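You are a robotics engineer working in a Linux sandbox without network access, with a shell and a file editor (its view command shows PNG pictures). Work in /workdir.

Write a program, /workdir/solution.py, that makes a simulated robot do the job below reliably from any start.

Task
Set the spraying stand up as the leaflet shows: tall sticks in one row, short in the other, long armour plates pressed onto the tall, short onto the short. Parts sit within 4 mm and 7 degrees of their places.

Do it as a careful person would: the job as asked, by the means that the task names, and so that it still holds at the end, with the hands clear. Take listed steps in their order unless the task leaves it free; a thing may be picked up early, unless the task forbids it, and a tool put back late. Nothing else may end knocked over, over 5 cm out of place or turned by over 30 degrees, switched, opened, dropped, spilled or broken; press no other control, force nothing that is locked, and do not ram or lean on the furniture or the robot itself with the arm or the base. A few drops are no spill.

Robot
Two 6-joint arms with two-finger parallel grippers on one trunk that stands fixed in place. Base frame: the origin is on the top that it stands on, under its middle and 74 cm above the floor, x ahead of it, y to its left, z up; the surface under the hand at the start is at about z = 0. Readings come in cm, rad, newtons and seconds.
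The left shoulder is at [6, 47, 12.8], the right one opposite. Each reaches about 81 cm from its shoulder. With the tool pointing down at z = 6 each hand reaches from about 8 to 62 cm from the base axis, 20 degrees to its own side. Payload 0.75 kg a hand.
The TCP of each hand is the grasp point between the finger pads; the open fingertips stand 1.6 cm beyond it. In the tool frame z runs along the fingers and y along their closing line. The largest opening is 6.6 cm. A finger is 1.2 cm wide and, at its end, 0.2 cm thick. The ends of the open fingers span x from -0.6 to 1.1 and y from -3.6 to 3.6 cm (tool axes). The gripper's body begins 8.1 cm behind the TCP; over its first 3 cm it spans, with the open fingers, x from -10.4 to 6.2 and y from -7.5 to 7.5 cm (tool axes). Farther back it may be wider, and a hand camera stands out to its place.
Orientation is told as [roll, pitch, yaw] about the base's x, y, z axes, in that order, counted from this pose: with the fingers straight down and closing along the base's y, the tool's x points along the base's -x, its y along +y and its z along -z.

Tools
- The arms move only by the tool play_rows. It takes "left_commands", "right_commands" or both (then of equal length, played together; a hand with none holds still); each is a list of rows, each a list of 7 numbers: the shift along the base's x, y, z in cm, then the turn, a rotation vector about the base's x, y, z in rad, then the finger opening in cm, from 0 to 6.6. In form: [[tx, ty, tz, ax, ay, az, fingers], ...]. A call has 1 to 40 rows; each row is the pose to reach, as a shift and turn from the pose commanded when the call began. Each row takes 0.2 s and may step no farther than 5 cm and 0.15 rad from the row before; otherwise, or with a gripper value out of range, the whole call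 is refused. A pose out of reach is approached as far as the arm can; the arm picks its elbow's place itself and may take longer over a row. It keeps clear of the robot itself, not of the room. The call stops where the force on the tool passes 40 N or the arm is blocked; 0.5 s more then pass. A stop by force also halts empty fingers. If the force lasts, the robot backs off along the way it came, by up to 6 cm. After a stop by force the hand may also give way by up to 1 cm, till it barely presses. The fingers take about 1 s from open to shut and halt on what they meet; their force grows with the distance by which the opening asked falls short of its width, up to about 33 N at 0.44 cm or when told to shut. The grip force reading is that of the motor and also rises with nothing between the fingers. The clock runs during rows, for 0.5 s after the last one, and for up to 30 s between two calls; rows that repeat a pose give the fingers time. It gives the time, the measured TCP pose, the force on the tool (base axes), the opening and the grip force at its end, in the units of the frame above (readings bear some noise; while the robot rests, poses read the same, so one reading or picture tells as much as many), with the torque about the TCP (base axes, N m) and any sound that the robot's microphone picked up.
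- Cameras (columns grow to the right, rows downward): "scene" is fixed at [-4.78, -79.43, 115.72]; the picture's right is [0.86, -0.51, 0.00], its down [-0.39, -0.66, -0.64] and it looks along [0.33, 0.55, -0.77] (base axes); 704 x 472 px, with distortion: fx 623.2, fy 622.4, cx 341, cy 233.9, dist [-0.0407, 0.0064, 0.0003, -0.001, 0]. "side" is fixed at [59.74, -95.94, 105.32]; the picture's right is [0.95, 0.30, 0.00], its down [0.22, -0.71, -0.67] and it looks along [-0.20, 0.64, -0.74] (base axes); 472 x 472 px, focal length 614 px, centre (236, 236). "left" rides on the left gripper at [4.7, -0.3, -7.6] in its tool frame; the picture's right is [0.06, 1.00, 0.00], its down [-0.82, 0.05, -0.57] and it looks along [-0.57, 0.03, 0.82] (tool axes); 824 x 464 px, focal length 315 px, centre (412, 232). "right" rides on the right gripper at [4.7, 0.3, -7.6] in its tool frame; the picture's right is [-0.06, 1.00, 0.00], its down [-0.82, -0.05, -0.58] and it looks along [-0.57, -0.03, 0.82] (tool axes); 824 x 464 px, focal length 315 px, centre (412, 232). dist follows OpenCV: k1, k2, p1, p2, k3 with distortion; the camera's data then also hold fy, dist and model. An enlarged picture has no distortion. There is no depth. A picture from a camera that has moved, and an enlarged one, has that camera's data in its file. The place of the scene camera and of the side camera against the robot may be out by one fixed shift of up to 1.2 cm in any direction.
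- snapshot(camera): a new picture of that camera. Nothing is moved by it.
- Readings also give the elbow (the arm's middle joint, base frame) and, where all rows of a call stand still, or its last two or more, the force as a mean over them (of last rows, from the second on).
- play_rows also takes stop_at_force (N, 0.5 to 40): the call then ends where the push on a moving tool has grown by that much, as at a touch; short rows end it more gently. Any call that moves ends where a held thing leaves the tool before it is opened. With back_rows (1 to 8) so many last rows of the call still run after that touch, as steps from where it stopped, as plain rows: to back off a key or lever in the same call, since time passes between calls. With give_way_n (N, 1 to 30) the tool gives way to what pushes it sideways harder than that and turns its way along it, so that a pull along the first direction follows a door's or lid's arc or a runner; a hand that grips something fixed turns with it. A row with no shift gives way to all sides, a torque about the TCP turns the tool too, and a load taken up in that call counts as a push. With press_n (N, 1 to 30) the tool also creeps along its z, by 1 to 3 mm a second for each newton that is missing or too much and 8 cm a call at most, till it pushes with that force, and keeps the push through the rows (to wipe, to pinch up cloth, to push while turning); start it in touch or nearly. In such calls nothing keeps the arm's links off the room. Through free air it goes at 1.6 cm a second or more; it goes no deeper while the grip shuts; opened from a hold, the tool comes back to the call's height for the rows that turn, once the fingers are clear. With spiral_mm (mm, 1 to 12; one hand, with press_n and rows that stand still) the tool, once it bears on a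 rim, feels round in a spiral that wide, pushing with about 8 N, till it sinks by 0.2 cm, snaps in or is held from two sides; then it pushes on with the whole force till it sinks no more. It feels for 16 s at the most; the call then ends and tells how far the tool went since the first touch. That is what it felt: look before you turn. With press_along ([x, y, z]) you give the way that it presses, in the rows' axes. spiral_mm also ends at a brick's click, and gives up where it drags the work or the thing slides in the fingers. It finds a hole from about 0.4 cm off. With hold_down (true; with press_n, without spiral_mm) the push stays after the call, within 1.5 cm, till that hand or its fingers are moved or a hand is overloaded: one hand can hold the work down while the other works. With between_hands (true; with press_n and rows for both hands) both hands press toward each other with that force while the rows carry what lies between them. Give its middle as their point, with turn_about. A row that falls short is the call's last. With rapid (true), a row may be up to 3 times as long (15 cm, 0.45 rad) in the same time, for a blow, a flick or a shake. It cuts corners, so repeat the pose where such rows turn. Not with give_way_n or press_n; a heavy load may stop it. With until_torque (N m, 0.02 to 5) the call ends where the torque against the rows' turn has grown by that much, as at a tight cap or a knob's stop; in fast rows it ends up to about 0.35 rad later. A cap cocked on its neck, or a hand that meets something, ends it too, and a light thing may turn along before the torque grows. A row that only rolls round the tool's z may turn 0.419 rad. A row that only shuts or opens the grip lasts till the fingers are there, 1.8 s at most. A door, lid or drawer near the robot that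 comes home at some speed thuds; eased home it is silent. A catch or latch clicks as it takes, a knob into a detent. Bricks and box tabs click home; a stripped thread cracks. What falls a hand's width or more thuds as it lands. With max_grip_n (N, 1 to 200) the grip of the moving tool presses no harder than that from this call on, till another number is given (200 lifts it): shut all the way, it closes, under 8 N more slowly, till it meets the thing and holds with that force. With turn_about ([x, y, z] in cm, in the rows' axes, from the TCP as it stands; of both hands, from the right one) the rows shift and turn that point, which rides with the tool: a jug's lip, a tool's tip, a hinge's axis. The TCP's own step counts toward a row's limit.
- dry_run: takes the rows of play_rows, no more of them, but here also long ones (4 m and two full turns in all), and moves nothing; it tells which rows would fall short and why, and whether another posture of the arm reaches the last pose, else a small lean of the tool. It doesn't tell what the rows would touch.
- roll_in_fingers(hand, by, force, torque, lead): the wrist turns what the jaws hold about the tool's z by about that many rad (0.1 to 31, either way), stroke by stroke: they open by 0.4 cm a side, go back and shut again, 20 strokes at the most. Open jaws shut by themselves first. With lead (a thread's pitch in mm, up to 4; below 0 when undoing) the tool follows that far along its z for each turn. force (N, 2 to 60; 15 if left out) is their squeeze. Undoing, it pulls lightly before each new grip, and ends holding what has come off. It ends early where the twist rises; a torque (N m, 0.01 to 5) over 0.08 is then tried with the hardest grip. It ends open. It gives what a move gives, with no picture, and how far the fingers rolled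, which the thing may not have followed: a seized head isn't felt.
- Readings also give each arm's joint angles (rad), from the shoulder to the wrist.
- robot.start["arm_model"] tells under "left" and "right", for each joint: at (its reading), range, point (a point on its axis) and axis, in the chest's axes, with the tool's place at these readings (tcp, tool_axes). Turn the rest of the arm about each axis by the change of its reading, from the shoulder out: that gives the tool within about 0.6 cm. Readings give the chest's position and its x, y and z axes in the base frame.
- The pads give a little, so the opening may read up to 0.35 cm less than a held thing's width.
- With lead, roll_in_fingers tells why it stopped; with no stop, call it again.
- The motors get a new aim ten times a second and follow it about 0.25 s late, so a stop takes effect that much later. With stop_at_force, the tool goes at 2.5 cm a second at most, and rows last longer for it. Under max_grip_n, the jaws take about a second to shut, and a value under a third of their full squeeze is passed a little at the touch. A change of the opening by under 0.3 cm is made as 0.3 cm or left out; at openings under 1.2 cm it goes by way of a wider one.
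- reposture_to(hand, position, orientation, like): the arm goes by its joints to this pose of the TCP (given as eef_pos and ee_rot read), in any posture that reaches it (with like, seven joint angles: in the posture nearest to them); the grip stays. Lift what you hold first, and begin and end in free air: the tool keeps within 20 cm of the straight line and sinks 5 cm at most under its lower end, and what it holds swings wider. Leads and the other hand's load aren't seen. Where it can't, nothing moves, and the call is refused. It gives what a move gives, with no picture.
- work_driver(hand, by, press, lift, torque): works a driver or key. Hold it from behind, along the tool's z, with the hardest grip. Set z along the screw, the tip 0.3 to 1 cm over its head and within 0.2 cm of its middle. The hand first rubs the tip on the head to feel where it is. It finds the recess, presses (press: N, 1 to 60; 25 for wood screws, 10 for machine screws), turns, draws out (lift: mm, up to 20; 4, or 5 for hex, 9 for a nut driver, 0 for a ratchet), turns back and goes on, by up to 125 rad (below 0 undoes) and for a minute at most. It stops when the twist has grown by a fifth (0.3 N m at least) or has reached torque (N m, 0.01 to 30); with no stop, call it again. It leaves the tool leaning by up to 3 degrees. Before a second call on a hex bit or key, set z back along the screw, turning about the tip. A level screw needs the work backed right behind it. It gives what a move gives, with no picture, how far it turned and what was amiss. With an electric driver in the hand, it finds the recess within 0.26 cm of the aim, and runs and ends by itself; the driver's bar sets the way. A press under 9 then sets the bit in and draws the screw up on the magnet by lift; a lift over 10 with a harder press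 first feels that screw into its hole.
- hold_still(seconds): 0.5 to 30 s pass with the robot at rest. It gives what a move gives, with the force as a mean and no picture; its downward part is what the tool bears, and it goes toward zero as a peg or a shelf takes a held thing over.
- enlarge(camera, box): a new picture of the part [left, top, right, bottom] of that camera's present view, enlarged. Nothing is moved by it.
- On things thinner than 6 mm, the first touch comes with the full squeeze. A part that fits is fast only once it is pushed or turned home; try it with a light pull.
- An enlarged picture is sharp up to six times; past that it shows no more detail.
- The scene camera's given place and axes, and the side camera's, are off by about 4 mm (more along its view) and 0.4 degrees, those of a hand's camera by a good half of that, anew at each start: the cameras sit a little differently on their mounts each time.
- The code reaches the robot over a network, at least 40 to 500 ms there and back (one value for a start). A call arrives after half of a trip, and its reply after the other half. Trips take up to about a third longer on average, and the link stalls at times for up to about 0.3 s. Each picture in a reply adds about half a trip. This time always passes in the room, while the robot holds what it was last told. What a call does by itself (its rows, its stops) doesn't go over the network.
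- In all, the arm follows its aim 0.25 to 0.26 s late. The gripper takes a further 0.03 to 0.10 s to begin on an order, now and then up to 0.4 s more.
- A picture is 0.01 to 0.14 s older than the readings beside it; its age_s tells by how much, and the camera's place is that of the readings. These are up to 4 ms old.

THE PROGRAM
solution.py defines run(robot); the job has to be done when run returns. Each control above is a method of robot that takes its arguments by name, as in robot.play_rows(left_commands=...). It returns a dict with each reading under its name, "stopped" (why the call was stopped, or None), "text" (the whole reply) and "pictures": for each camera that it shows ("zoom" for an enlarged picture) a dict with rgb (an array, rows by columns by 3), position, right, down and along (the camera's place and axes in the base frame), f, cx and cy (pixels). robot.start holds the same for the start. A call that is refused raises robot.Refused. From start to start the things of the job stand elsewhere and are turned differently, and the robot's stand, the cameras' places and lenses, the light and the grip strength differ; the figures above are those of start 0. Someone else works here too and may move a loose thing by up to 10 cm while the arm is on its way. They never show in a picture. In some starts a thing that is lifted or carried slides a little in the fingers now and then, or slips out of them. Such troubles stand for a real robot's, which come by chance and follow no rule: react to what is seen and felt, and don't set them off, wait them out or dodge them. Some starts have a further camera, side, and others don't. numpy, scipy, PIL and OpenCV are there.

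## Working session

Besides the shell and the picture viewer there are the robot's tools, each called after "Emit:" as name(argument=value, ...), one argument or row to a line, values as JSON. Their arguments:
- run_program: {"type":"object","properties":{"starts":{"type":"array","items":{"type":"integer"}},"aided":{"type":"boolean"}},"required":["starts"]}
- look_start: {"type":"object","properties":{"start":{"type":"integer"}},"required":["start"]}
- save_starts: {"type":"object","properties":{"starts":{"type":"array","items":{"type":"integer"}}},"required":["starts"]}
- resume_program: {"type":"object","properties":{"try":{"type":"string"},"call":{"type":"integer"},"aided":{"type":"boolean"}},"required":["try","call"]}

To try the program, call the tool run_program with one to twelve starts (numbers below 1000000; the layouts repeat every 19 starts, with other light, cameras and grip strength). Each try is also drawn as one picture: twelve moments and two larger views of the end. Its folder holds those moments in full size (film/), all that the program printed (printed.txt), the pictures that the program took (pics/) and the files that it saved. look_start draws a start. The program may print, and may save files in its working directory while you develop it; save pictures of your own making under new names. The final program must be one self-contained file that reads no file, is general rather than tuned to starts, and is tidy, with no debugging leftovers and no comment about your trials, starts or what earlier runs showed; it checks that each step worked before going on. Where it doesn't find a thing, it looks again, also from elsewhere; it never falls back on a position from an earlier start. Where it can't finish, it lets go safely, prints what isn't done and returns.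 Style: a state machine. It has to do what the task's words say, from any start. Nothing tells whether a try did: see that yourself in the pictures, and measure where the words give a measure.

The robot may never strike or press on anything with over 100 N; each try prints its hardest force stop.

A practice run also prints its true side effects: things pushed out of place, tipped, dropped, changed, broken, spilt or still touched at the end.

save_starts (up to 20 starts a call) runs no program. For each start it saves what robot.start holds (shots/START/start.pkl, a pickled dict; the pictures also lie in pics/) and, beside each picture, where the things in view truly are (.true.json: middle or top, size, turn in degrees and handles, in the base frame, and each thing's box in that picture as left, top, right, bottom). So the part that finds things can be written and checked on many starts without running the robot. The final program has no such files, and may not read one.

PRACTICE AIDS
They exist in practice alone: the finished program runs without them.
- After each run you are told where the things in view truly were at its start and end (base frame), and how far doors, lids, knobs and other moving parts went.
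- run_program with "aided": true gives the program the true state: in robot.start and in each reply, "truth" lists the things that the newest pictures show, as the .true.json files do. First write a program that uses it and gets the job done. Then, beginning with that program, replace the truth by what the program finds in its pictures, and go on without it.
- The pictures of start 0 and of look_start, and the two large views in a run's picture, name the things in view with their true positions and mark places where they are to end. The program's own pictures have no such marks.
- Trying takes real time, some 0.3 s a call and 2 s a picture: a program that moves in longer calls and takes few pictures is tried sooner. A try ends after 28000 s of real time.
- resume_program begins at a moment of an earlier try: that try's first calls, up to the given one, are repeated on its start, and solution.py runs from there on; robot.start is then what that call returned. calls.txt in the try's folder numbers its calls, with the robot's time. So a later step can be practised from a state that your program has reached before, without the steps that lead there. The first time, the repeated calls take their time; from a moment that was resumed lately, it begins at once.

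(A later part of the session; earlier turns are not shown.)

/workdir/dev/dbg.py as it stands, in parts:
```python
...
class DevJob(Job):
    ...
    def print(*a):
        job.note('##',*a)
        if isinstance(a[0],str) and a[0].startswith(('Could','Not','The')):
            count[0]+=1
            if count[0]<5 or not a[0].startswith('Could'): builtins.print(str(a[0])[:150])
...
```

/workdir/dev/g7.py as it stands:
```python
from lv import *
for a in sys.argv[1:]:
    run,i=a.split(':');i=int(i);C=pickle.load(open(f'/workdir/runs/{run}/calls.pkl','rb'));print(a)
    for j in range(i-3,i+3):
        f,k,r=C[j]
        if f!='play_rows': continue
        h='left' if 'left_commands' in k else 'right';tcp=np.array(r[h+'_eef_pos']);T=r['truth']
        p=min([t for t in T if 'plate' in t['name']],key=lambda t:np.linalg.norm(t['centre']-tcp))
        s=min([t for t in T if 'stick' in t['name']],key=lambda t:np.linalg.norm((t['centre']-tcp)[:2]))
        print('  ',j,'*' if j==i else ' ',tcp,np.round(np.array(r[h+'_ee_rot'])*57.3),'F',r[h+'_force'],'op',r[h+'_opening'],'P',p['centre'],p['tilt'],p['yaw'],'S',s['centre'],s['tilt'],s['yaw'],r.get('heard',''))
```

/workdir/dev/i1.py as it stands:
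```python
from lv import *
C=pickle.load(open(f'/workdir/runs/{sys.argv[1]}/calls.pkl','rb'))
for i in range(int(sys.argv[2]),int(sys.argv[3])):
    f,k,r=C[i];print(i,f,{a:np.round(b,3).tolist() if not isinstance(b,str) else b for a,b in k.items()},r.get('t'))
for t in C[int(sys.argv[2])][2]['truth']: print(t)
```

Emit:
run_program(
  starts=[5,21,26,29,41,42,44,24,33,38],
  aided=true,
)

```text
start 5: the program ran to its end; ended at 1348 s after 639 calls; force stops 0; side effects: none; picture: runs/024_start5/film.png
truly, at the start (base frame, cm): tall painting stick middle [39.0, 19.0, 6.1], turned -90.0 degrees; tall painting stick middle [39.0, 24.0, 6.1], turned -90.0 degrees; tall painting stick middle [39.0, 29.0, 6.1], turned -90.0 degrees; tall painting stick middle [39.0, 34.0, 6.1], turned -90.0 degrees; short painting stick middle [39.0, -19.0, 4.6], turned -90.0 degrees; short painting stick middle [39.0, -24.0, 4.6], turned -90.0 degrees; short painting stick middle [39.0, -29.0, 4.6], turned -90.0 degrees; short painting stick middle [39.0, -34.0, 4.6], turned -90.0 degrees; long bent armour plate middle [47.0, 17.8, 0.9], turned 73.0 degrees; long bent armour plate middle [47.1, 38.3, 0.9], turned 110.0 degrees; long bent armour plate middle [21.8, 37.2, 1.5], turned 17.0 degrees; long bent armour plate middle [24.9, 0.0, 1.5], turned -59.0 degrees; short bent armour plate middle [26.9, -16.5, 1.5], turned -110.0 degrees; short bent armour plate middle [43.9, -39.0, 1.5], turned 174.0 degrees; short bent armour plate middle [18.0, 5.7, 1.5], turned -161.0 degrees; short bent armour plate middle [21.7, -29.6, 1.5], turned -146.0 degrees
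truly, at the end (base frame, cm): tall painting stick middle [39.2, -8.1, 6.5], turned -173.0 degrees; tall painting stick middle [39.1, 8.2, 6.5], turned -110.0 degrees; tall painting stick middle [39.2, -2.6, 6.5], turned -82.0 degrees; tall painting stick middle [39.2, 2.7, 6.5], turned -113.0 degrees; short painting stick middle [39.0, -19.0, 4.6], turned -90.0 degrees; short painting stick middle [39.0, -24.0, 4.6], turned -90.0 degrees; short painting stick middle [39.0, -29.0, 4.6], turned -90.0 degrees; short painting stick middle [39.0, -34.0, 4.6], turned -90.0 degrees; long bent armour plate middle [39.1, 8.2, 11.2], turned 92.0 degrees; long bent armour plate middle [39.2, 2.7, 11.2], turned 90.0 degrees; long bent armour plate middle [39.2, -8.1, 11.2], turned 89.0 degrees; long bent armour plate middle [39.2, -2.6, 11.2], turned -91.0 degrees; short bent armour plate middle [26.9, -16.5, 1.5], turned -110.0 degrees; short bent armour plate middle [43.9, -39.0, 1.5], turned 174.0 degrees; short bent armour plate middle [18.0, 5.7, 1.5], turned -161.0 degrees; short bent armour plate middle [21.7, -29.6, 1.5], turned -146.0 degrees
Could not turn a mounted plate into line: the fingers do not get round the long plate
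 r....... l........... l........... l...........
real 2440 cpu 68 troubles 1

start 21: the program ran to its end; ended at 1486 s after 663 calls; force stops 0; side effects: none; picture: runs/024_start21/film.png
truly, at the start (base frame, cm): tall painting stick middle [44.0, 14.0, 6.1], turned -90.0 degrees; tall painting stick middle [44.0, 19.0, 6.1], turned -90.0 degrees; tall painting stick middle [44.0, 24.0, 6.1], turned -90.0 degrees; tall painting stick middle [44.0, 29.0, 6.1], turned -90.0 degrees; short painting stick middle [44.0, -24.0, 4.6], turned -90.0 degrees; short painting stick middle [44.0, -29.0, 4.6], turned -90.0 degrees; short painting stick middle [44.0, -34.0, 4.6], turned -90.0 degrees; short painting stick middle [44.0, -39.0, 4.6], turned -90.0 degrees; long bent armour plate middle [31.5, 5.7, 1.5], turned -90.0 degrees; long bent armour plate middle [42.5, 36.6, 1.0], turned 13.0 degrees; long bent armour plate middle [25.2, 26.9, 1.5], turned -85.0 degrees; long bent armour plate middle [21.2, 9.3, 1.5], turned 76.0 degrees; short bent armour plate middle [46.3, -19.3, 1.5], turned -40.0 degrees; short bent armour plate middle [51.9, -45.4, 0.7], turned 114.0 degrees; short bent armour plate middle [24.2, -7.6, 1.5], turned -27.0 degrees; short bent armour plate middle [17.2, -32.3, 0.7], turned -89.0 degrees
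truly, at the end (base frame, cm): tall painting stick middle [44.2, -13.0, 6.5], turned -153.0 degrees; tall painting stick middle [44.2, -7.6, 6.5], turned -170.0 degrees; tall painting stick middle [44.2, 3.2, 6.5], turned -110.0 degrees; tall painting stick middle [44.2, -2.2, 6.5], turned -103.0 degrees; short painting stick middle [44.0, -24.0, 4.6], turned -90.0 degrees; short painting stick middle [44.0, -29.0, 4.6], turned -90.0 degrees; short painting stick middle [44.0, -34.0, 4.6], turned -90.0 degrees; short painting stick middle [44.0, -39.0, 4.6], turned -90.0 degrees; long bent armour plate middle [44.2, 3.2, 11.2], turned -90.0 degrees; long bent armour plate middle [44.2, -13.0, 11.2], turned -92.0 degrees; long bent armour plate middle [44.2, -7.6, 11.2], turned -91.0 degrees; long bent armour plate middle [44.2, -2.2, 11.2], turned 90.0 degrees; short bent armour plate middle [46.3, -19.3, 1.5], turned -40.0 degrees; short bent armour plate middle [51.9, -45.4, 0.7], turned 114.0 degrees; short bent armour plate middle [24.2, -7.6, 1.5], turned -27.0 degrees; short bent armour plate middle [17.2, -32.3, 0.7], turned -89.0 degrees
Could not turn a mounted plate into line: the fingers do not get round the long plate
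 l........... r........... r........... r...........
real 2615 cpu 70 troubles 1

start 26: the program ran to its end; ended at 1642 s after 649 calls; force stops 0; side effects: none; picture: runs/024_start26/film.png
truly, at the start (base frame, cm): tall painting stick middle [44.0, 19.0, 6.1], turned -90.0 degrees; tall painting stick middle [44.0, 24.0, 6.1], turned -90.0 degrees; tall painting stick middle [44.0, 29.0, 6.1], turned -90.0 degrees; tall painting stick middle [44.0, 34.0, 6.1], turned -90.0 degrees; short painting stick middle [44.0, -19.0, 4.6], turned -90.0 degrees; short painting stick middle [44.0, -24.0, 4.6], turned -90.0 degrees; short painting stick middle [44.0, -29.0, 4.6], turned -90.0 degrees; short painting stick middle [44.0, -34.0, 4.6], turned -90.0 degrees; long bent armour plate middle [38.9, 16.5, 1.5], turned 111.0 degrees; long bent armour plate middle [52.7, 27.8, 0.9], turned -116.0 degrees; long bent armour plate middle [28.1, -9.2, 1.5], turned -151.0 degrees; long bent armour plate middle [21.8, 16.7, 1.5], turned 123.0 degrees; short bent armour plate middle [31.7, -0.6, 1.5], turned -16.0 degrees; short bent armour plate middle [42.8, -40.7, 1.2], turned -117.0 degrees; short bent armour plate middle [24.9, -1.0, 1.5], turned -122.0 degrees; short bent armour plate middle [30.0, -23.4, 1.5], turned -44.0 degrees
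truly, at the end (base frame, cm): tall painting stick middle [44.2, -8.0, 6.5], turned 173.0 degrees; tall painting stick middle [44.1, 8.2, 6.5], turned -100.0 degrees; tall painting stick middle [44.2, 2.8, 6.5], turned -112.0 degrees; tall painting stick middle [44.2, -2.6, 6.5], turned -138.0 degrees; short painting stick middle [44.0, -19.0, 4.6], turned -90.0 degrees; short painting stick middle [44.0, -24.0, 4.6], turned -90.0 degrees; short painting stick middle [44.0, -29.0, 4.6], turned -90.0 degrees; short painting stick middle [44.0, -34.0, 4.6], turned -90.0 degrees; long bent armour plate middle [44.2, 2.8, 11.2], turned 92.0 degrees; long bent armour plate middle [44.1, 8.2, 11.2], turned -89.0 degrees; long bent armour plate middle [44.2, -2.6, 11.2], turned -88.0 degrees; long bent armour plate middle [44.2, -8.0, 11.2], turned 85.0 degrees; short bent armour plate middle [31.7, -0.6, 1.5], turned -16.0 degrees; short bent armour plate middle [42.8, -40.8, 1.2], turned -116.0 degrees; short bent armour plate middle [24.9, -1.0, 1.5], turned -122.0 degrees; short bent armour plate middle [30.0, -23.4, 1.5], turned -44.0 degrees
 r........... r........... l........... l...........
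real 3050 cpu 66 troubles 0

start 29: the program ran to its end; ended at 1609 s after 683 calls; force stops 0; side effects: none; picture: runs/024_start29/film.png
truly, at the start (base frame, cm): tall painting stick middle [44.0, 19.0, 6.1], turned -90.0 degrees; tall painting stick middle [44.0, 24.0, 6.1], turned -90.0 degrees; tall painting stick middle [44.0, 29.0, 6.1], turned -90.0 degrees; tall painting stick middle [44.0, 34.0, 6.1], turned -90.0 degrees; short painting stick middle [44.0, -19.0, 4.6], turned -90.0 degrees; short painting stick middle [44.0, -24.0, 4.6], turned -90.0 degrees; short painting stick middle [44.0, -29.0, 4.6], turned -90.0 degrees; short painting stick middle [44.0, -34.0, 4.6], turned -90.0 degrees; long bent armour plate middle [38.9, 18.4, 1.5], turned 8.0 degrees; long bent armour plate middle [52.1, 38.3, 1.0], turned 119.0 degrees; long bent armour plate middle [26.0, -2.2, 1.5], turned 62.0 degrees; short bent armour plate middle [35.6, -20.1, 1.5], turned 171.0 degrees; short bent armour plate middle [33.7, -34.8, 1.5], turned -155.0 degrees; short bent armour plate middle [24.1, -20.1, 1.5], turned 17.0 degrees; short bent armour plate middle [27.5, -34.1, 1.5], turned 45.0 degrees; spraying project board middle [35.5, 0.0, 1.4], turned -90.0 degrees
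truly, at the end (base frame, cm): tall painting stick middle [44.4, -8.1, 6.5], turned -110.0 degrees; tall painting stick middle [44.1, 8.1, 6.5], turned -13.0 degrees; tall painting stick middle [44.2, 2.7, 6.5], turned -94.0 degrees; tall painting stick middle [44.3, -2.7, 6.5], turned -115.0 degrees; short painting stick middle [44.0, -19.0, 4.6], turned -90.0 degrees; short painting stick middle [44.0, -24.0, 4.6], turned -90.0 degrees; short painting stick middle [44.0, -29.0, 4.6], turned -90.0 degrees; short painting stick middle [44.0, -34.0, 4.6], turned -90.0 degrees; long bent armour plate middle [44.3, -2.7, 11.2], turned -90.0 degrees; long bent armour plate middle [44.1, 8.1, 11.2], turned -87.0 degrees; long bent armour plate middle [44.2, 2.7, 11.2], turned -91.0 degrees; long bent armour plate middle [44.4, -8.1, 11.2], turned 90.0 degrees; short bent armour plate middle [35.6, -20.1, 1.5], turned 171.0 degrees; short bent armour plate middle [33.7, -34.8, 1.5], turned -156.0 degrees; short bent armour plate middle [24.1, -20.1, 1.5], turned 17.0 degrees; short bent armour plate middle [27.5, -34.1, 1.5], turned 45.0 degrees
Could not press a plate onto its stick: the long plate does not go onto its pin
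 l........[1].. r[93].......... r........... l........... l...........
real 2964 cpu 64 troubles 1

start 41: the program ran to its end; ended at 1953 s after 751 calls; force stops 0; side effects: none; picture: runs/024_start41/film.png
truly, at the start (base frame, cm): tall painting stick middle [44.0, 19.0, 6.1], turned -90.0 degrees; tall painting stick middle [44.0, 24.0, 6.1], turned -90.0 degrees; tall painting stick middle [44.0, 29.0, 6.1], turned -90.0 degrees; tall painting stick middle [44.0, 34.0, 6.1], turned -90.0 degrees; short painting stick middle [44.0, -19.0, 4.6], turned -90.0 degrees; short painting stick middle [44.0, -24.0, 4.6], turned -90.0 degrees; short painting stick middle [44.0, -29.0, 4.6], turned -90.0 degrees; short painting stick middle [44.0, -34.0, 4.6], turned -90.0 degrees; long bent armour plate middle [48.3, 16.0, 1.5], turned 71.0 degrees; long bent armour plate middle [31.6, 37.7, 1.5], turned 63.0 degrees; long bent armour plate middle [22.7, 22.3, 1.5], turned 138.0 degrees; long bent armour plate middle [27.0, 1.4, 1.5], turned 35.0 degrees; short bent armour plate middle [44.5, -14.8, 1.5], turned -143.0 degrees; short bent armour plate middle [51.5, -30.3, 1.0], turned -89.0 degrees; short bent armour plate middle [26.1, 8.8, 1.5], turned 76.0 degrees; short bent armour plate middle [24.0, -25.1, 1.5], turned -17.0 degrees
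truly, at the end (base frame, cm): tall painting stick middle [44.1, -8.0, 6.5], turned 172.0 degrees; tall painting stick middle [44.2, 8.1, 6.5], turned -81.0 degrees; tall painting stick middle [44.2, -2.6, 6.5], turned -117.0 degrees; short painting stick middle [44.0, -19.0, 4.6], turned -90.0 degrees; short painting stick middle [44.0, -24.0, 4.6], turned -90.0 degrees; short painting stick middle [44.0, -29.0, 4.6], turned -90.0 degrees; short painting stick middle [44.0, -34.0, 4.6], turned -90.0 degrees; long bent armour plate middle [44.2, 8.1, 11.2], turned 91.0 degrees; long bent armour plate middle [44.1, -8.0, 11.2], turned -90.0 degrees; long bent armour plate middle [44.2, 2.7, 11.2], turned -92.0 degrees; long bent armour plate middle [44.2, -2.6, 11.2], turned 87.0 degrees; short bent armour plate middle [30.5, -10.1, 1.5], turned -120.0 degrees; short bent armour plate middle [51.5, -30.3, 0.7], turned -90.0 degrees; short bent armour plate middle [26.1, 8.8, 1.5], turned 76.0 degrees; short bent armour plate middle [24.0, -25.1, 1.5], turned -17.0 degrees; long spraying stand middle [41.5, 0.1, 2.1], turned -90.0 degrees
Could not press a plate onto its stick: the long plate does not go onto its pin
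 l........... r........... r........... l........... l...........
real 3619 cpu 79 troubles 1

start 42: the program ran to its end; ended at 1397 s after 673 calls; force stops 0; side effects: none; picture: runs/024_start42/film.png
truly, at the start (base frame, cm): tall painting stick middle [44.0, 14.0, 6.1], turned -90.0 degrees; tall painting stick middle [44.0, 19.0, 6.1], turned -90.0 degrees; tall painting stick middle [44.0, 24.0, 6.1], turned -90.0 degrees; tall painting stick middle [44.0, 29.0, 6.1], turned -90.0 degrees; short painting stick middle [44.0, -24.0, 4.6], turned -90.0 degrees; short painting stick middle [44.0, -29.0, 4.6], turned -90.0 degrees; short painting stick middle [44.0, -34.0, 4.6], turned -90.0 degrees; short painting stick middle [44.0, -39.0, 4.6], turned -90.0 degrees; long bent armour plate middle [48.8, 10.3, 1.5], turned 17.0 degrees; long bent armour plate middle [48.5, 29.0, 1.5], turned -104.0 degrees; long bent armour plate middle [23.6, 12.1, 1.5], turned -68.0 degrees; long bent armour plate middle [25.0, 31.0, 1.5], turned -83.0 degrees; short bent armour plate middle [32.4, 0.0, 1.5], turned -25.0 degrees; short bent armour plate middle [48.1, -40.4, 1.5], turned -4.0 degrees; short bent armour plate middle [21.2, -11.2, 1.5], turned 87.0 degrees; short bent armour plate middle [20.7, -29.8, 1.5], turned -22.0 degrees
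truly, at the end (base frame, cm): tall painting stick middle [44.2, 3.2, 6.5], turned -85.0 degrees; tall painting stick middle [44.2, -2.2, 6.5], turned -83.0 degrees; tall painting stick middle [44.2, -7.6, 6.5], turned -95.0 degrees; tall painting stick middle [44.2, -13.0, 6.5], turned -15.0 degrees; short painting stick middle [44.0, -24.0, 4.6], turned -90.0 degrees; short painting stick middle [44.0, -29.0, 4.6], turned -90.0 degrees; short painting stick middle [44.0, -34.0, 4.6], turned -90.0 degrees; short painting stick middle [44.0, -39.0, 4.6], turned -90.0 degrees; long bent armour plate middle [44.2, 3.2, 11.2], turned -90.0 degrees; long bent armour plate middle [44.2, -2.2, 11.2], turned -88.0 degrees; long bent armour plate middle [44.2, -13.0, 11.2], turned -92.0 degrees; long bent armour plate middle [44.2, -7.6, 11.2], turned -91.0 degrees; short bent armour plate middle [32.4, 0.0, 1.5], turned -25.0 degrees; short bent armour plate middle [48.1, -40.4, 1.5], turned -4.0 degrees; short bent armour plate middle [21.2, -11.2, 1.5], turned 87.0 degrees; short bent armour plate middle [20.7, -29.8, 1.5], turned -22.0 degrees
Could not close the fingers on the part: the fingers do not get down to the tall stick
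 r........... r........... l[1].......... l...........
real 2630 cpu 79 troubles 1

start 44: the program ran to its end; ended at 1324 s after 622 calls; force stops 0; side effects: none; picture: runs/024_start44/film.png
truly, at the start (base frame, cm): tall painting stick middle [39.0, 19.0, 6.1], turned -90.0 degrees; tall painting stick middle [39.0, 24.0, 6.1], turned -90.0 degrees; tall painting stick middle [39.0, 29.0, 6.1], turned -90.0 degrees; tall painting stick middle [39.0, 34.0, 6.1], turned -90.0 degrees; short painting stick middle [39.0, -19.0, 4.6], turned -90.0 degrees; short painting stick middle [39.0, -24.0, 4.6], turned -90.0 degrees; short painting stick middle [39.0, -29.0, 4.6], turned -90.0 degrees; short painting stick middle [39.0, -34.0, 4.6], turned -90.0 degrees; long bent armour plate middle [26.3, -9.1, 1.5], turned 150.0 degrees; long bent armour plate middle [26.6, 39.2, 1.5], turned -12.0 degrees; long bent armour plate middle [22.6, 7.8, 1.5], turned -118.0 degrees; long bent armour plate middle [16.7, 16.4, 1.5], turned -46.0 degrees; short bent armour plate middle [26.5, -1.2, 1.5], turned 69.0 degrees; short bent armour plate middle [26.3, -34.2, 1.5], turned 84.0 degrees; short bent armour plate middle [23.0, -20.1, 1.5], turned -138.0 degrees; short bent armour plate middle [14.2, -23.9, 0.7], turned 74.0 degrees
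truly, at the end (base frame, cm): tall painting stick middle [39.2, -8.0, 6.5], turned -143.0 degrees; tall painting stick middle [39.2, -2.6, 6.5], turned -110.0 degrees; tall painting stick middle [39.2, 2.8, 6.5], turned -113.0 degrees; tall painting stick middle [39.2, 8.2, 6.5], turned -112.0 degrees; short painting stick middle [39.0, -19.0, 4.6], turned -90.0 degrees; short painting stick middle [39.0, -24.0, 4.6], turned -90.0 degrees; short painting stick middle [39.0, -29.0, 4.6], turned -90.0 degrees; short painting stick middle [39.0, -34.0, 4.6], turned -90.0 degrees; long bent armour plate middle [39.2, -8.0, 11.2], turned 91.0 degrees; long bent armour plate middle [39.2, 2.8, 11.2], turned -88.0 degrees; long bent armour plate middle [39.2, -2.6, 11.2], turned -92.0 degrees; long bent armour plate middle [39.2, 8.2, 11.2], turned -88.0 degrees; short bent armour plate middle [26.5, -1.2, 1.5], turned 69.0 degrees; short bent armour plate middle [26.3, -34.2, 1.5], turned 84.0 degrees; short bent armour plate middle [23.0, -20.1, 1.5], turned -138.0 degrees; short bent armour plate middle [14.2, -23.9, 0.7], turned 74.0 degrees
 r........... l........... r........... l...........
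real 2509 cpu 57 troubles 0

start 24: the program ran to its end; ended at 1430 s after 676 calls; force stops 0; side effects: none; picture: runs/024_start24/film.png
truly, at the start (base frame, cm): tall painting stick middle [39.0, 19.0, 6.1], turned -90.0 degrees; tall painting stick middle [39.0, 24.0, 6.1], turned -90.0 degrees; tall painting stick middle [39.0, 29.0, 6.1], turned -90.0 degrees; tall painting stick middle [39.0, 34.0, 6.1], turned -90.0 degrees; short painting stick middle [39.0, -19.0, 4.6], turned -90.0 degrees; short painting stick middle [39.0, -24.0, 4.6], turned -90.0 degrees; short painting stick middle [39.0, -29.0, 4.6], turned -90.0 degrees; short painting stick middle [39.0, -34.0, 4.6], turned -90.0 degrees; long bent armour plate middle [47.0, 17.8, 0.9], turned 73.0 degrees; long bent armour plate middle [47.1, 38.3, 0.9], turned 110.0 degrees; long bent armour plate middle [21.8, 37.2, 1.5], turned 17.0 degrees; long bent armour plate middle [24.9, 0.0, 1.5], turned -59.0 degrees; short bent armour plate middle [26.9, -16.5, 1.5], turned -110.0 degrees; short bent armour plate middle [43.9, -39.0, 1.5], turned 174.0 degrees; short bent armour plate middle [18.0, 5.7, 1.5], turned -161.0 degrees; short bent armour plate middle [21.7, -29.6, 1.5], turned -146.0 degrees
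truly, at the end (base frame, cm): tall painting stick middle [39.2, -8.1, 6.5], turned -174.0 degrees; tall painting stick middle [39.2, 8.1, 6.5], turned -111.0 degrees; tall painting stick middle [39.1, -2.6, 6.5], turned -66.0 degrees; tall painting stick middle [39.2, 2.7, 6.5], turned -122.0 degrees; short painting stick middle [39.0, -19.0, 4.6], turned -90.0 degrees; short painting stick middle [39.0, -24.0, 4.6], turned -90.0 degrees; short painting stick middle [39.0, -29.0, 4.6], turned -90.0 degrees; short painting stick middle [39.0, -34.0, 4.6], turned -90.0 degrees; long bent armour plate middle [39.2, 8.1, 11.2], turned -89.0 degrees; long bent armour plate middle [39.2, 2.7, 11.2], turned 92.0 degrees; long bent armour plate middle [39.2, -8.1, 11.2], turned 97.0 degrees; long bent armour plate middle [39.1, -2.6, 11.2], turned -92.0 degrees; short bent armour plate middle [26.9, -16.5, 1.5], turned -110.0 degrees; short bent armour plate middle [43.9, -39.0, 1.5], turned 174.0 degrees; short bent armour plate middle [18.0, 5.7, 1.5], turned -161.0 degrees; short bent armour plate middle [21.7, -29.6, 1.5], turned -146.0 degrees
 r........... l........... l........... l...........
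real 2726 cpu 72 troubles 0

start 33: the program ran to its end; ended at 1459 s after 681 calls; force stops 0; side effects: none; picture: runs/024_start33/film.png
truly, at the start (base frame, cm): tall painting stick middle [44.0, 19.0, 6.1], turned -90.0 degrees; tall painting stick middle [44.0, 24.0, 6.1], turned -90.0 degrees; tall painting stick middle [44.0, 29.0, 6.1], turned -90.0 degrees; tall painting stick middle [44.0, 34.0, 6.1], turned -90.0 degrees; short painting stick middle [44.0, -19.0, 4.6], turned -90.0 degrees; short painting stick middle [44.0, -24.0, 4.6], turned -90.0 degrees; short painting stick middle [44.0, -29.0, 4.6], turned -90.0 degrees; short painting stick middle [44.0, -34.0, 4.6], turned -90.0 degrees; long bent armour plate middle [49.6, 12.0, 1.5], turned 90.0 degrees; long bent armour plate middle [37.4, 39.1, 1.5], turned -25.0 degrees; long bent armour plate middle [23.0, -9.2, 1.5], turned 20.0 degrees; long bent armour plate middle [27.6, 30.4, 1.5], turned 125.0 degrees; short bent armour plate middle [43.5, -14.8, 1.5], turned 19.0 degrees; short bent armour plate middle [39.3, -39.3, 1.5], turned -106.0 degrees; short bent armour plate middle [21.1, -2.0, 1.5], turned 168.0 degrees; short bent armour plate middle [14.7, -22.1, 0.7], turned 167.0 degrees
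truly, at the end (base frame, cm): tall painting stick middle [44.2, -8.0, 6.5], turned 165.0 degrees; tall painting stick middle [44.1, 8.2, 6.5], turned -114.0 degrees; tall painting stick middle [44.2, 2.8, 6.5], turned -95.0 degrees; tall painting stick middle [44.2, -2.7, 6.5], turned -116.0 degrees; short painting stick middle [44.0, -19.0, 4.6], turned -90.0 degrees; short painting stick middle [44.0, -24.0, 4.6], turned -90.0 degrees; short painting stick middle [44.0, -29.0, 4.6], turned -90.0 degrees; short painting stick middle [44.0, -34.0, 4.6], turned -90.0 degrees; long bent armour plate middle [44.1, 8.2, 11.2], turned 93.0 degrees; long bent armour plate middle [44.2, 2.8, 11.2], turned 94.0 degrees; long bent armour plate middle [44.2, -2.7, 11.2], turned -90.0 degrees; long bent armour plate middle [44.2, -8.0, 11.2], turned 88.0 degrees; short bent armour plate middle [43.5, -14.8, 1.5], turned 19.0 degrees; short bent armour plate middle [39.3, -39.3, 1.5], turned -106.0 degrees; short bent armour plate middle [21.1, -2.0, 1.5], turned 168.0 degrees; short bent armour plate middle [14.7, -22.1, 0.7], turned 167.0 degrees
 r........... r........... l........... l...........
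real 2786 cpu 67 troubles 0

start 38: the program ran to its end; ended at 1173 s after 535 calls; force stops 0; side effects: none; picture: runs/024_start38/film.png
truly, at the start (base frame, cm): tall painting stick middle [44.0, 9.0, 6.1], turned -90.0 degrees; tall painting stick middle [44.0, 14.0, 6.1], turned -90.0 degrees; tall painting stick middle [44.0, 19.0, 6.1], turned -90.0 degrees; tall painting stick middle [44.0, 24.0, 6.1], turned -90.0 degrees; short painting stick middle [44.0, -29.0, 4.6], turned -90.0 degrees; short painting stick middle [44.0, -34.0, 4.6], turned -90.0 degrees; short painting stick middle [44.0, -39.0, 4.6], turned -90.0 degrees; short painting stick middle [44.0, -44.0, 4.6], turned -90.0 degrees; long bent armour plate middle [35.1, 4.6, 1.5], turned -14.0 degrees; long bent armour plate middle [48.5, 31.5, 1.0], turned -19.0 degrees; long bent armour plate middle [15.6, -7.0, 0.7], turned -141.0 degrees; long bent armour plate middle [25.6, 23.4, 1.5], turned 119.0 degrees; short bent armour plate middle [38.7, -24.5, 1.5], turned 83.0 degrees; short bent armour plate middle [46.2, -48.2, 1.5], turned 133.0 degrees; short bent armour plate middle [23.2, -6.7, 1.5], turned 99.0 degrees; short bent armour plate middle [27.6, -32.7, 1.5], turned 81.0 degrees
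truly, at the end (base frame, cm): tall painting stick middle [44.2, -18.0, 6.5], turned -148.0 degrees; tall painting stick middle [44.3, -12.6, 6.5], turned -179.0 degrees; tall painting stick middle [44.3, -7.2, 6.5], turned -176.0 degrees; tall painting stick middle [44.3, -1.8, 6.5], turned -106.0 degrees; short painting stick middle [44.0, -29.0, 4.6], turned -90.0 degrees; short painting stick middle [44.0, -34.0, 4.6], turned -90.0 degrees; short painting stick middle [44.0, -39.0, 4.6], turned -90.0 degrees; short painting stick middle [44.0, -44.0, 4.6], turned -90.0 degrees; long bent armour plate middle [44.3, -7.2, 11.2], turned 89.0 degrees; long bent armour plate middle [48.5, 31.5, 1.0], turned -19.0 degrees; long bent armour plate middle [44.3, -1.8, 11.2], turned 90.0 degrees; long bent armour plate middle [44.2, -18.0, 11.2], turned 89.0 degrees; short bent armour plate middle [38.7, -24.5, 1.5], turned 83.0 degrees; short bent armour plate middle [46.2, -48.2, 1.5], turned 133.0 degrees; short bent armour plate middle [23.2, -6.7, 1.5], turned 99.0 degrees; short bent armour plate middle [27.6, -32.7, 1.5], turned 81.0 degrees
Could not decide which part goes where next: no long plate is in sight and in reach
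 r........... r........... r...........
real 2166 cpu 59 troubles 6
```

```bash
cd /workdir/dev; cat > ../solution.py <<'E'
def run(robot):
    print([(t['centre'],t['yaw']) for t in robot.start['truth'] if 'tall' in t['name']],robot.start['right_eef_pos'])
E
python3 g6.py 024 | cut -c1-170; grep -n "CYCLE 0" ../runs/024_start29/trace.txt
```

```text
024_start29 278 ('PRESS', 3) r tcp in stand [ 2.4 -1.5 12.9] F [6.2, 6.8, -0.5] J [ 26 171   3] 
024_start29 279 ('PRESS', 4) r tcp in stand [ 2.4 -1.5 12.9] F [7.2, 7.2, 1.1] J [46 78  3] 
39:## CYCLE 0 0 152 (np.float64(0.07316921686869234), np.float64(0.04646812790252852))
61:## CYCLE 0 93.0 280 (np.float64(0.09784578904359595), np.float64(0.1519711079673023))
77:## CYCLE 0 0 365 (np.float64(0.19965736263863398), np.float64(0.06553471641471553))
96:## CYCLE 0 0 478 (np.float64(0.09835308355906817), np.float64(0.2134311168583043))
123:## CYCLE 0 0 599 (np.float64(0.08993106193601731), np.float64(0.062176550447947676))
```

Emit:
resume_program(
  try="019_start42",
  call=280,
  aided=true,
)

```text
start 42: the program ran to its end; ended at 532 s after 0 calls; force stops 0; side effects: prep plate is still touched; picture: runs/025_start42/film.png
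truly, at the start (base frame, cm): tall painting stick middle [44.0, 14.0, 6.1], turned -90.0 degrees; tall painting stick middle [44.0, 19.0, 6.1], turned -90.0 degrees; tall painting stick middle [44.0, 24.0, 6.1], turned -90.0 degrees; tall painting stick middle [44.0, 29.0, 6.1], turned -90.0 degrees; short painting stick middle [44.0, -24.0, 4.6], turned -90.0 degrees; short painting stick middle [44.0, -29.0, 4.6], turned -90.0 degrees; short painting stick middle [44.0, -34.0, 4.6], turned -90.0 degrees; short painting stick middle [44.0, -39.0, 4.6], turned -90.0 degrees; long bent armour plate middle [48.8, 10.3, 1.5], turned 17.0 degrees; long bent armour plate middle [48.5, 29.0, 1.5], turned -104.0 degrees; long bent armour plate middle [23.6, 12.1, 1.5], turned -68.0 degrees; long bent armour plate middle [25.0, 31.0, 1.5], turned -83.0 degrees; short bent armour plate middle [32.4, 0.0, 1.5], turned -25.0 degrees; short bent armour plate middle [48.1, -40.4, 1.5], turned -4.0 degrees; short bent armour plate middle [21.2, -11.2, 1.5], turned 87.0 degrees; short bent armour plate middle [20.7, -29.8, 1.5], turned -22.0 degrees
truly, at the end (base frame, cm): tall painting stick middle [44.2, -13.1, 6.4], turned 176.0 degrees; tall painting stick middle [44.2, -7.6, 6.5], turned -150.0 degrees; tall painting stick middle [53.2, 3.6, 1.3], turned 2.0 degrees; tall painting stick middle [39.6, -6.1, 3.8], turned 148.0 degrees; short painting stick middle [44.0, -24.0, 4.6], turned -90.0 degrees; short painting stick middle [44.0, -29.0, 4.6], turned -90.0 degrees; short painting stick middle [44.0, -34.0, 4.6], turned -90.0 degrees; short painting stick middle [44.0, -39.0, 4.6], turned -90.0 degrees; long bent armour plate middle [48.8, 10.3, 1.5], turned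 17.0 degrees; long bent armour plate middle [48.5, 29.0, 1.5], turned -104.0 degrees; long bent armour plate middle [44.2, -13.2, 11.2], turned -90.0 degrees; long bent armour plate middle [25.0, 31.0, 1.5], turned -83.0 degrees; short bent armour plate middle [32.4, 0.0, 1.5], turned -25.0 degrees; short bent armour plate middle [48.1, -40.4, 1.5], turned -4.0 degrees; short bent armour plate middle [21.2, -11.2, 1.5], turned 87.0 degrees; short bent armour plate middle [20.7, -29.8, 1.5], turned -22.0 degrees
[([44.2, -13.1, 6.4], 176.0), ([44.2, -7.6, 6.5], -150.0), ([52.7, 3.7, 1.2], -20.0), ([39.4, -6.0, 3.8], 148.0)] [44.22, -13.55, 12.64]
```

```bash
cd /workdir/dev; python3 g7.py 024_start29:278 | cut -c1-200; python3 i1.py 024_start29 277 281 | head -4 | cut -c1-330; cat > ../solution.py <<'E'
import numpy as np,cv2
def run(robot):
    def show(tag,r):
        T=r['truth'];st=[t for t in T if t['name'].startswith('tall')];p=min([t for t in T if 'plate' in t['name']],key=lambda t:np.linalg.norm(np.subtract(t['centre'],r['right_eef_pos'])))
        print(tag,r['t'],r['right_eef_pos'],r['right_opening'],p['centre'],p['tilt'],' '.join(f"{t['centre'][2]}/{t['tilt']}/{t['yaw']:.0f}" for t in st),r.get('heard',''))
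    show('start',robot.start)
    for k in range(5):
        show('still',robot.play_rows(right_commands=[[0]*7]))
        if k==0: robot.snapshot(camera='right');robot.enlarge(camera='right',box=[312,200,512,400])
    for k in range(6):
        show('down',robot.play_rows(right_commands=[[0,0,-0.1,0,0,0,0]]))
E
```

```text
024_start29:278
   275   [44.04 -2.45 13.49] [  1. -13.  87.] F [15.1, 14.3, 4.1] op 1.73 P [44.2, -2.7, 11.9] 4 89.0 S [44.2, -2.7, 6.5] 0 -120.0 
   276   [44.01 -2.45 13.29] [  1. -13.  88.] F [14.5, 15.4, 1.9] op 1.73 P [44.2, -2.7, 11.7] 4 89.0 S [44.2, -2.7, 6.5] 0 -120.0 
   277   [44.06 -2.43 13.18] [  0. -13.  87.] F [12.5, 14.1, 2.7] op 1.73 P [44.2, -2.6, 11.6] 4 89.0 S [44.2, -2.7, 6.5] 0 -120.0 
   278 * [43.94 -2.47 12.88] [  0. -13.  88.] F [6.2, 6.8, -0.5] op 1.73 P [44.1, -2.4, 11.5] 5 89.0 S [44.2, -2.6, 6.5] 2 -114.0 
   279   [43.95 -2.48 12.91] [  0. -13.  88.] F [7.2, 7.2, 1.1] op 1.73 P [44.1, -2.4, 11.6] 5 89.0 S [44.2, -2.5, 6.5] 2 -114.0 
   280   [44.06 -2.38 13.96] [ -0. -13.  88.] F [-10.3, -10.8, -3.9] op 1.73 P [44.2, -2.2, 12.6] 5 89.0 S [44.3, -2.6, 6.5] 0 -114.0 
277 play_rows {'right_commands': [[-0.028, 0.041, -0.261, 0.001, -0.0, 0.001, 0.0], [-0.028, 0.041, -0.261, 0.001, -0.0, 0.001, 0.0], [-0.033, -0.033, -0.272, -0.002, 0.001, 0.001, 0.0]]} 589.8
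278 play_rows {'right_commands': [[-0.062, 0.016, -0.458, -0.001, 0.001, 0.001, 0.0], [-0.062, 0.016, -0.458, -0.001, 0.001, 0.001, 0.0], [-0.057, -0.067, -0.47, -0.003, 0.003, -0.002, 0.0]]} 591.2
279 play_rows {'right_commands': [[0.059, 0.088, -0.143, 0.004, -0.004, -0.001, 0.0], [0.059, 0.088, -0.143, 0.004, -0.004, -0.001, 0.0], [0.025, 0.04, -0.151, 0.002, -0.002, 0.002, 0.0]]} 592.5
280 play_rows {'right_commands': [[0.101, 0.174, 0.22, -0.003, 0.004, -0.001, 0.0], [0.101, 0.174, 0.22, -0.003, 0.004, -0.001, 0.0], [0.178, 0.185, 0.225, -0.001, 0.0, 0.0, 0.0]]} 593.9
```

Emit:
resume_program(
  try="024_start29",
  call=279,
  aided=true,
)

```text
start 29: the program ran to its end; ended at 603 s after 13 calls; force stops 0; side effects: prep plate is still touched; picture: runs/026_start29/film.png
truly, at the start (base frame, cm): tall painting stick middle [44.0, 19.0, 6.1], turned -90.0 degrees; tall painting stick middle [44.0, 24.0, 6.1], turned -90.0 degrees; tall painting stick middle [44.0, 29.0, 6.1], turned -90.0 degrees; tall painting stick middle [44.0, 34.0, 6.1], turned -90.0 degrees; short painting stick middle [44.0, -19.0, 4.6], turned -90.0 degrees; short painting stick middle [44.0, -24.0, 4.6], turned -90.0 degrees; short painting stick middle [44.0, -29.0, 4.6], turned -90.0 degrees; short painting stick middle [44.0, -34.0, 4.6], turned -90.0 degrees; long bent armour plate middle [38.9, 18.4, 1.5], turned 8.0 degrees; long bent armour plate middle [52.1, 38.3, 1.0], turned 119.0 degrees; long bent armour plate middle [26.0, -2.2, 1.5], turned 62.0 degrees; short bent armour plate middle [35.6, -20.1, 1.5], turned 171.0 degrees; short bent armour plate middle [33.7, -34.8, 1.5], turned -155.0 degrees; short bent armour plate middle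 [24.1, -20.1, 1.5], turned 17.0 degrees; short bent armour plate middle [27.5, -34.1, 1.5], turned 45.0 degrees; spraying project board middle [35.5, 0.0, 1.4], turned -90.0 degrees
truly, at the end (base frame, cm): tall painting stick middle [44.3, -8.1, 6.5], turned 58.0 degrees; tall painting stick middle [44.3, 8.1, 6.5], turned -18.0 degrees; tall painting stick middle [44.3, 2.7, 6.5], turned -142.0 degrees; tall painting stick middle [44.2, -2.6, 6.5], turned -114.0 degrees; short painting stick middle [44.0, -19.0, 4.6], turned -90.0 degrees; short painting stick middle [44.0, -24.0, 4.6], turned -90.0 degrees; short painting stick middle [44.0, -29.0, 4.6], turned -90.0 degrees; short painting stick middle [44.0, -34.0, 4.6], turned -90.0 degrees; long bent armour plate middle [38.9, 18.4, 1.5], turned 8.0 degrees; long bent armour plate middle [52.0, 38.3, 1.0], turned 120.0 degrees; long bent armour plate middle [44.3, 2.7, 11.2], turned -139.0 degrees; long bent armour plate middle [44.2, -2.5, 11.4], turned 89.0 degrees; short bent armour plate middle [35.6, -20.1, 1.5], turned 171.0 degrees; short bent armour plate middle [33.7, -34.8, 1.5], turned -156.0 degrees; short bent armour plate middle [24.1, -20.1, 1.5], turned 17.0 degrees; short bent armour plate middle [27.5, -34.1, 1.5], turned 45.0 degrees
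start 591.2 [43.93, -2.47, 12.87] 1.73 [44.1, -2.4, 11.5] 5 6.5/1/-154 6.4/0/65 6.5/0/-97 6.5/2/-114 
still 592.1 [43.95, -2.49, 12.9] 1.73 [44.1, -2.4, 11.6] 5 6.5/3/-22 6.7/4/-130 6.5/2/-116 6.5/2/-112 
still 593.7 [44.02, -2.57, 12.94] 1.73 [44.2, -2.5, 11.6] 5 6.5/2/60 6.5/1/-21 6.5/2/-144 6.5/1/-115 
still 594.6 [44.01, -2.58, 12.94] 1.73 [44.2, -2.5, 11.6] 5 6.5/0/58 6.5/0/-18 6.5/0/-142 6.5/1/-116 
still 595.6 [44.0, -2.58, 12.96] 1.73 [44.2, -2.5, 11.6] 5 6.5/0/58 6.5/0/-18 6.5/0/-142 6.5/1/-116 
still 596.5 [44.0, -2.58, 12.97] 1.73 [44.2, -2.5, 11.6] 5 6.5/0/58 6.5/0/-18 6.5/0/-142 6.5/1/-116 
down 597.4 [43.96, -2.61, 12.85] 1.73 [44.1, -2.5, 11.5] 4 6.5/0/58 6.5/0/-18 6.5/0/-142 6.5/1/-116 
down 598.4 [43.96, -2.63, 12.79] 1.73 [44.1, -2.5, 11.4] 5 6.5/0/58 6.5/0/-18 6.5/0/-142 6.5/1/-114 
down 599.3 [43.96, -2.64, 12.8] 1.73 [44.1, -2.5, 11.5] 5 6.5/0/58 6.5/0/-18 6.5/0/-142 6.5/1/-114 
down 600.4 [44.0, -2.6, 12.8] 1.73 [44.2, -2.5, 11.4] 5 6.5/0/58 6.5/0/-18 6.5/0/-142 6.5/1/-114 
down 601.5 [44.01, -2.66, 12.79] 1.73 [44.2, -2.6, 11.4] 5 6.5/0/58 6.5/0/-18 6.5/0/-142 6.5/1/-114 
down 602.4 [44.02, -2.65, 12.78] 1.73 [44.2, -2.5, 11.4] 5 6.5/0/58 6.5/0/-18 6.5/0/-142 6.5/1/-114
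```

```bash
cd /workdir/dev; cat > xj6.py <<'E'
import numpy as np
def run(robot):
    def show(tag,r):
        T=r['truth'];st=[t for t in T if t['name'].startswith('tall')];p=min([t for t in T if 'plate' in t['name']],key=lambda t:np.linalg.norm(np.subtract(t['centre'],r['right_eef_pos'])))
        print(tag,r['t'],r['right_eef_pos'],r['right_force'],p['centre'],p['tilt'],' '.join(f"{t['centre'][2]}/{t['tilt']}/{t['yaw']:.0f}" for t in st),r.get('heard',''))
    show('start',robot.start)
    V=np.array([-0.083,-0.065,-0.56,-0.009,0.007,0.001,0])
    show('push',robot.play_rows(right_commands=[list(V*4)]))
    for k in range(2): show('still',robot.play_rows(right_commands=[[0]*7]))
E
cp xj6.py ../solution.py
```

```text
(no output)
```

Emit:
resume_program(
  try="019_start42",
  call=279,
  aided=true,
)

```text
start 42: the program ran to its end; ended at 533 s after 3 calls; force stops 0; side effects: prep plate is still touched; picture: runs/027_start42/film.png
truly, at the start (base frame, cm): tall painting stick middle [44.0, 14.0, 6.1], turned -90.0 degrees; tall painting stick middle [44.0, 19.0, 6.1], turned -90.0 degrees; tall painting stick middle [44.0, 24.0, 6.1], turned -90.0 degrees; tall painting stick middle [44.0, 29.0, 6.1], turned -90.0 degrees; short painting stick middle [44.0, -24.0, 4.6], turned -90.0 degrees; short painting stick middle [44.0, -29.0, 4.6], turned -90.0 degrees; short painting stick middle [44.0, -34.0, 4.6], turned -90.0 degrees; short painting stick middle [44.0, -39.0, 4.6], turned -90.0 degrees; long bent armour plate middle [48.8, 10.3, 1.5], turned 17.0 degrees; long bent armour plate middle [48.5, 29.0, 1.5], turned -104.0 degrees; long bent armour plate middle [23.6, 12.1, 1.5], turned -68.0 degrees; long bent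 armour plate middle [25.0, 31.0, 1.5], turned -83.0 degrees; short bent armour plate middle [32.4, 0.0, 1.5], turned -25.0 degrees; short bent armour plate middle [48.1, -40.4, 1.5], turned -4.0 degrees; short bent armour plate middle [21.2, -11.2, 1.5], turned 87.0 degrees; short bent armour plate middle [20.7, -29.8, 1.5], turned -22.0 degrees
truly, at the end (base frame, cm): tall painting stick middle [44.2, -13.1, 6.4], turned 177.0 degrees; tall painting stick middle [40.3, -2.7, 3.8], turned -154.0 degrees; tall painting stick middle [27.6, -2.0, 1.4], turned 118.0 degrees; tall painting stick middle [44.2, -2.1, 6.5], turned -21.0 degrees; short painting stick middle [44.0, -23.9, 4.6], turned -90.0 degrees; short painting stick middle [44.0, -28.9, 4.6], turned -90.0 degrees; short painting stick middle [44.0, -33.9, 4.6], turned -90.0 degrees; short painting stick middle [44.0, -39.0, 4.6], turned -90.0 degrees; long bent armour plate middle [48.7, 10.3, 1.5], turned 17.0 degrees; long bent armour plate middle [48.4, 29.0, 1.5], turned -104.0 degrees; long bent armour plate middle [44.2, -13.2, 11.1], turned -89.0 degrees; long bent armour plate middle [25.0, 31.0, 1.5], turned -83.0 degrees; short bent armour plate middle [30.1, 1.5, 1.5], turned -45.0 degrees; short bent armour plate middle [48.1, -40.4, 1.5], turned -4.0 degrees; short bent armour plate middle [21.2, -11.2, 1.5], turned 87.0 degrees; short bent armour plate middle [20.7, -29.8, 1.5], turned -22.0 degrees
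start 530.8 [44.15, -13.56, 12.66] [2.5, 0.8, 13.4] [44.1, -13.2, 11.3] 2 6.5/1/177 6.5/0/137 6.5/0/-7 6.5/0/18 
push 531.6 [44.22, -13.54, 12.46] [0.4, -0.9, 26.2] [44.2, -13.2, 11.1] 2 6.4/1/176 6.5/0/-104 13.6/74/146 6.5/2/121 snap
still 532.4 [44.2, -13.54, 12.33] [0.0, -0.5, 24.6] [44.2, -13.2, 11.1] 2 6.4/1/177 6.8/5/-127 1.4/90/118 6.5/3/178 
still 533.2 [44.19, -13.54, 12.18] [0.4, -0.7, 22.2] [44.2, -13.2, 11.2] 1 6.4/1/177 3.8/90/-154 1.4/90/118 6.5/1/-22
```

```bash
cd /workdir/dev; sed -n 76,92p ../runs/019_start46/trace.txt | cut -c1-210; grep -n -B6 -A3 "Could" ../runs/024_start29/trace.txt | grep -v CYCLE | cut -c1-200;  grep -n -B16 -A3 "Could" ../runs/024_start41/trace.txt | grep -v CYCLE| cut -c1-200
```

```text
SEARCH>CHOOSE call 202-204 look 67 t None cpu 0.7 [0, 1, 0, 0]
CHOOSE>SEARCH call 204-204 look 67 t None cpu 0.0 
SEARCH>CHOOSE call 204-206 look 68 t None cpu 1.2 [0, 1, 0, 0]
CHOOSE>SEARCH call 206-206 look 68 t None cpu 0.0 
SEARCH>CHOOSE call 206-209 look 69 t None cpu 0.3 [0, 1, 0, 0]
CHOOSE>APPROACH call 209-209 look 69 t None cpu 0.1 left long plate [40.94 35.03  1.44] up[-0.01 -0.01  1.  ] w1.8 -> 3 cost 3.3 z[-0.2  -0.33 -0.92]
APPROACH>GRIP call 209-211 look 70 t None cpu 2.6 
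GRIP>CARRY call 211-216 look 71 t 462.0 cpu 2.3 
CARRY>ALIGN call 216-218 look 72 t 466.8 cpu 0.2  hold [0.16 0.02 1.59] found 0.96 seen 1.00 miss [0.07 2.59]
ALIGN>PRESS call 218-223 look 74 t None cpu 0.4  hold [0.15 0.02 1.56] found 1.00 seen 1.00 miss [0.14 1.32]
## Could not press a plate onto its stick: the long plate does not go onto its pin
PRESS>RECOVER call 223-226 look 75 t None cpu 0.1  hold [0.15 0.02 1.56] found 1.00 seen 1.00 miss [0.1  1.28]
RECOVER>CARRY call 226-230 look 75 t 484.1 cpu 0.0  hold [0.15 0.02 1.56] found 1.00 seen 1.00 miss [0.33 3.15]
CARRY>ALIGN call 230-232 look 76 t 486.3 cpu 0.1  hold [0.15 0.02 1.56] found 1.00 seen 1.00 miss [0.23 2.24]
ALIGN>PRESS call 232-240 look 79 t None cpu 0.5  hold [0.15 0.02 1.55] found 1.00 seen 1.00 miss [0.16 1.49]
## Could not press a plate onto its stick: the long plate does not go onto its pin
PRESS>RECOVER call 240-244 look 80 t None cpu 0.1  hold [0.15 0.02 1.55] found 1.00 seen 1.00 miss [0.12 1.28]
72:## Could not press a plate onto its stick: the long plate does not go onto its pin
73-PRESS>RECOVER call 275-344 look 60 t None cpu 0.7  hold [-0.14 -0.01  1.28] found 0.81 seen 1.00 miss [0.59 1.5 ]
74-RECOVER>CARRY call 344-350 look 60 t 787.8 cpu 0.0  hold [-0.14 -0.01  1.28] found 0.81 seen 1.00 miss [0.6  3.14]
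75-CARRY>ALIGN call 350-352 look 61 t 790.0 cpu 0.1  hold [-0.17 -0.01  1.25] found 1.00 seen 1.00 miss [0.24 2.86]
110-CHOOSE>APPROACH call 543-543 look 75 t None cpu 1.2 left long plate [48.84 16.59  1.48] up[-0.02  0.01  1.  ] w1.8 -> 3 cost 5.3 z[-0.07 -0.14 -0.99]
111-APPROACH>GRIP call 543-546 look 76 t None cpu 1.7 
112-GRIP>CARRY call 546-555 look 77 t 1411.0 cpu 0.8 
113-CARRY>ALIGN call 555-557 look 78 t 1415.5 cpu 0.2  hold [ 0.04 -0.03  1.19] found 1.00 seen 1.00 miss [0.24 3.36]
114-ALIGN>PRESS call 557-564 look 81 t None cpu 2.7  hold [ 0.04 -0.01  1.19] found 0.96 seen 1.00 miss [0.12 1.15]
126:## Could not press a plate onto its stick: the long plate does not go onto its pin
127-PRESS>RECOVER call 564-644 look 82 t None cpu 0.6  hold [ 0.05 -0.03  1.15] found 0.97 seen 1.00 miss [0.07 1.07]
128-RECOVER>CARRY call 644-647 look 82 t 1673.4 cpu 0.0  hold [ 0.05 -0.03  1.15] found 0.97 seen 1.00 miss [0.27 3.14]
129-CARRY>ALIGN call 647-649 look 83 t 1676.0 cpu 0.1  hold [ 0.05 -0.02  1.15] found 0.99 seen 1.00 miss [0.06 2.67]
```

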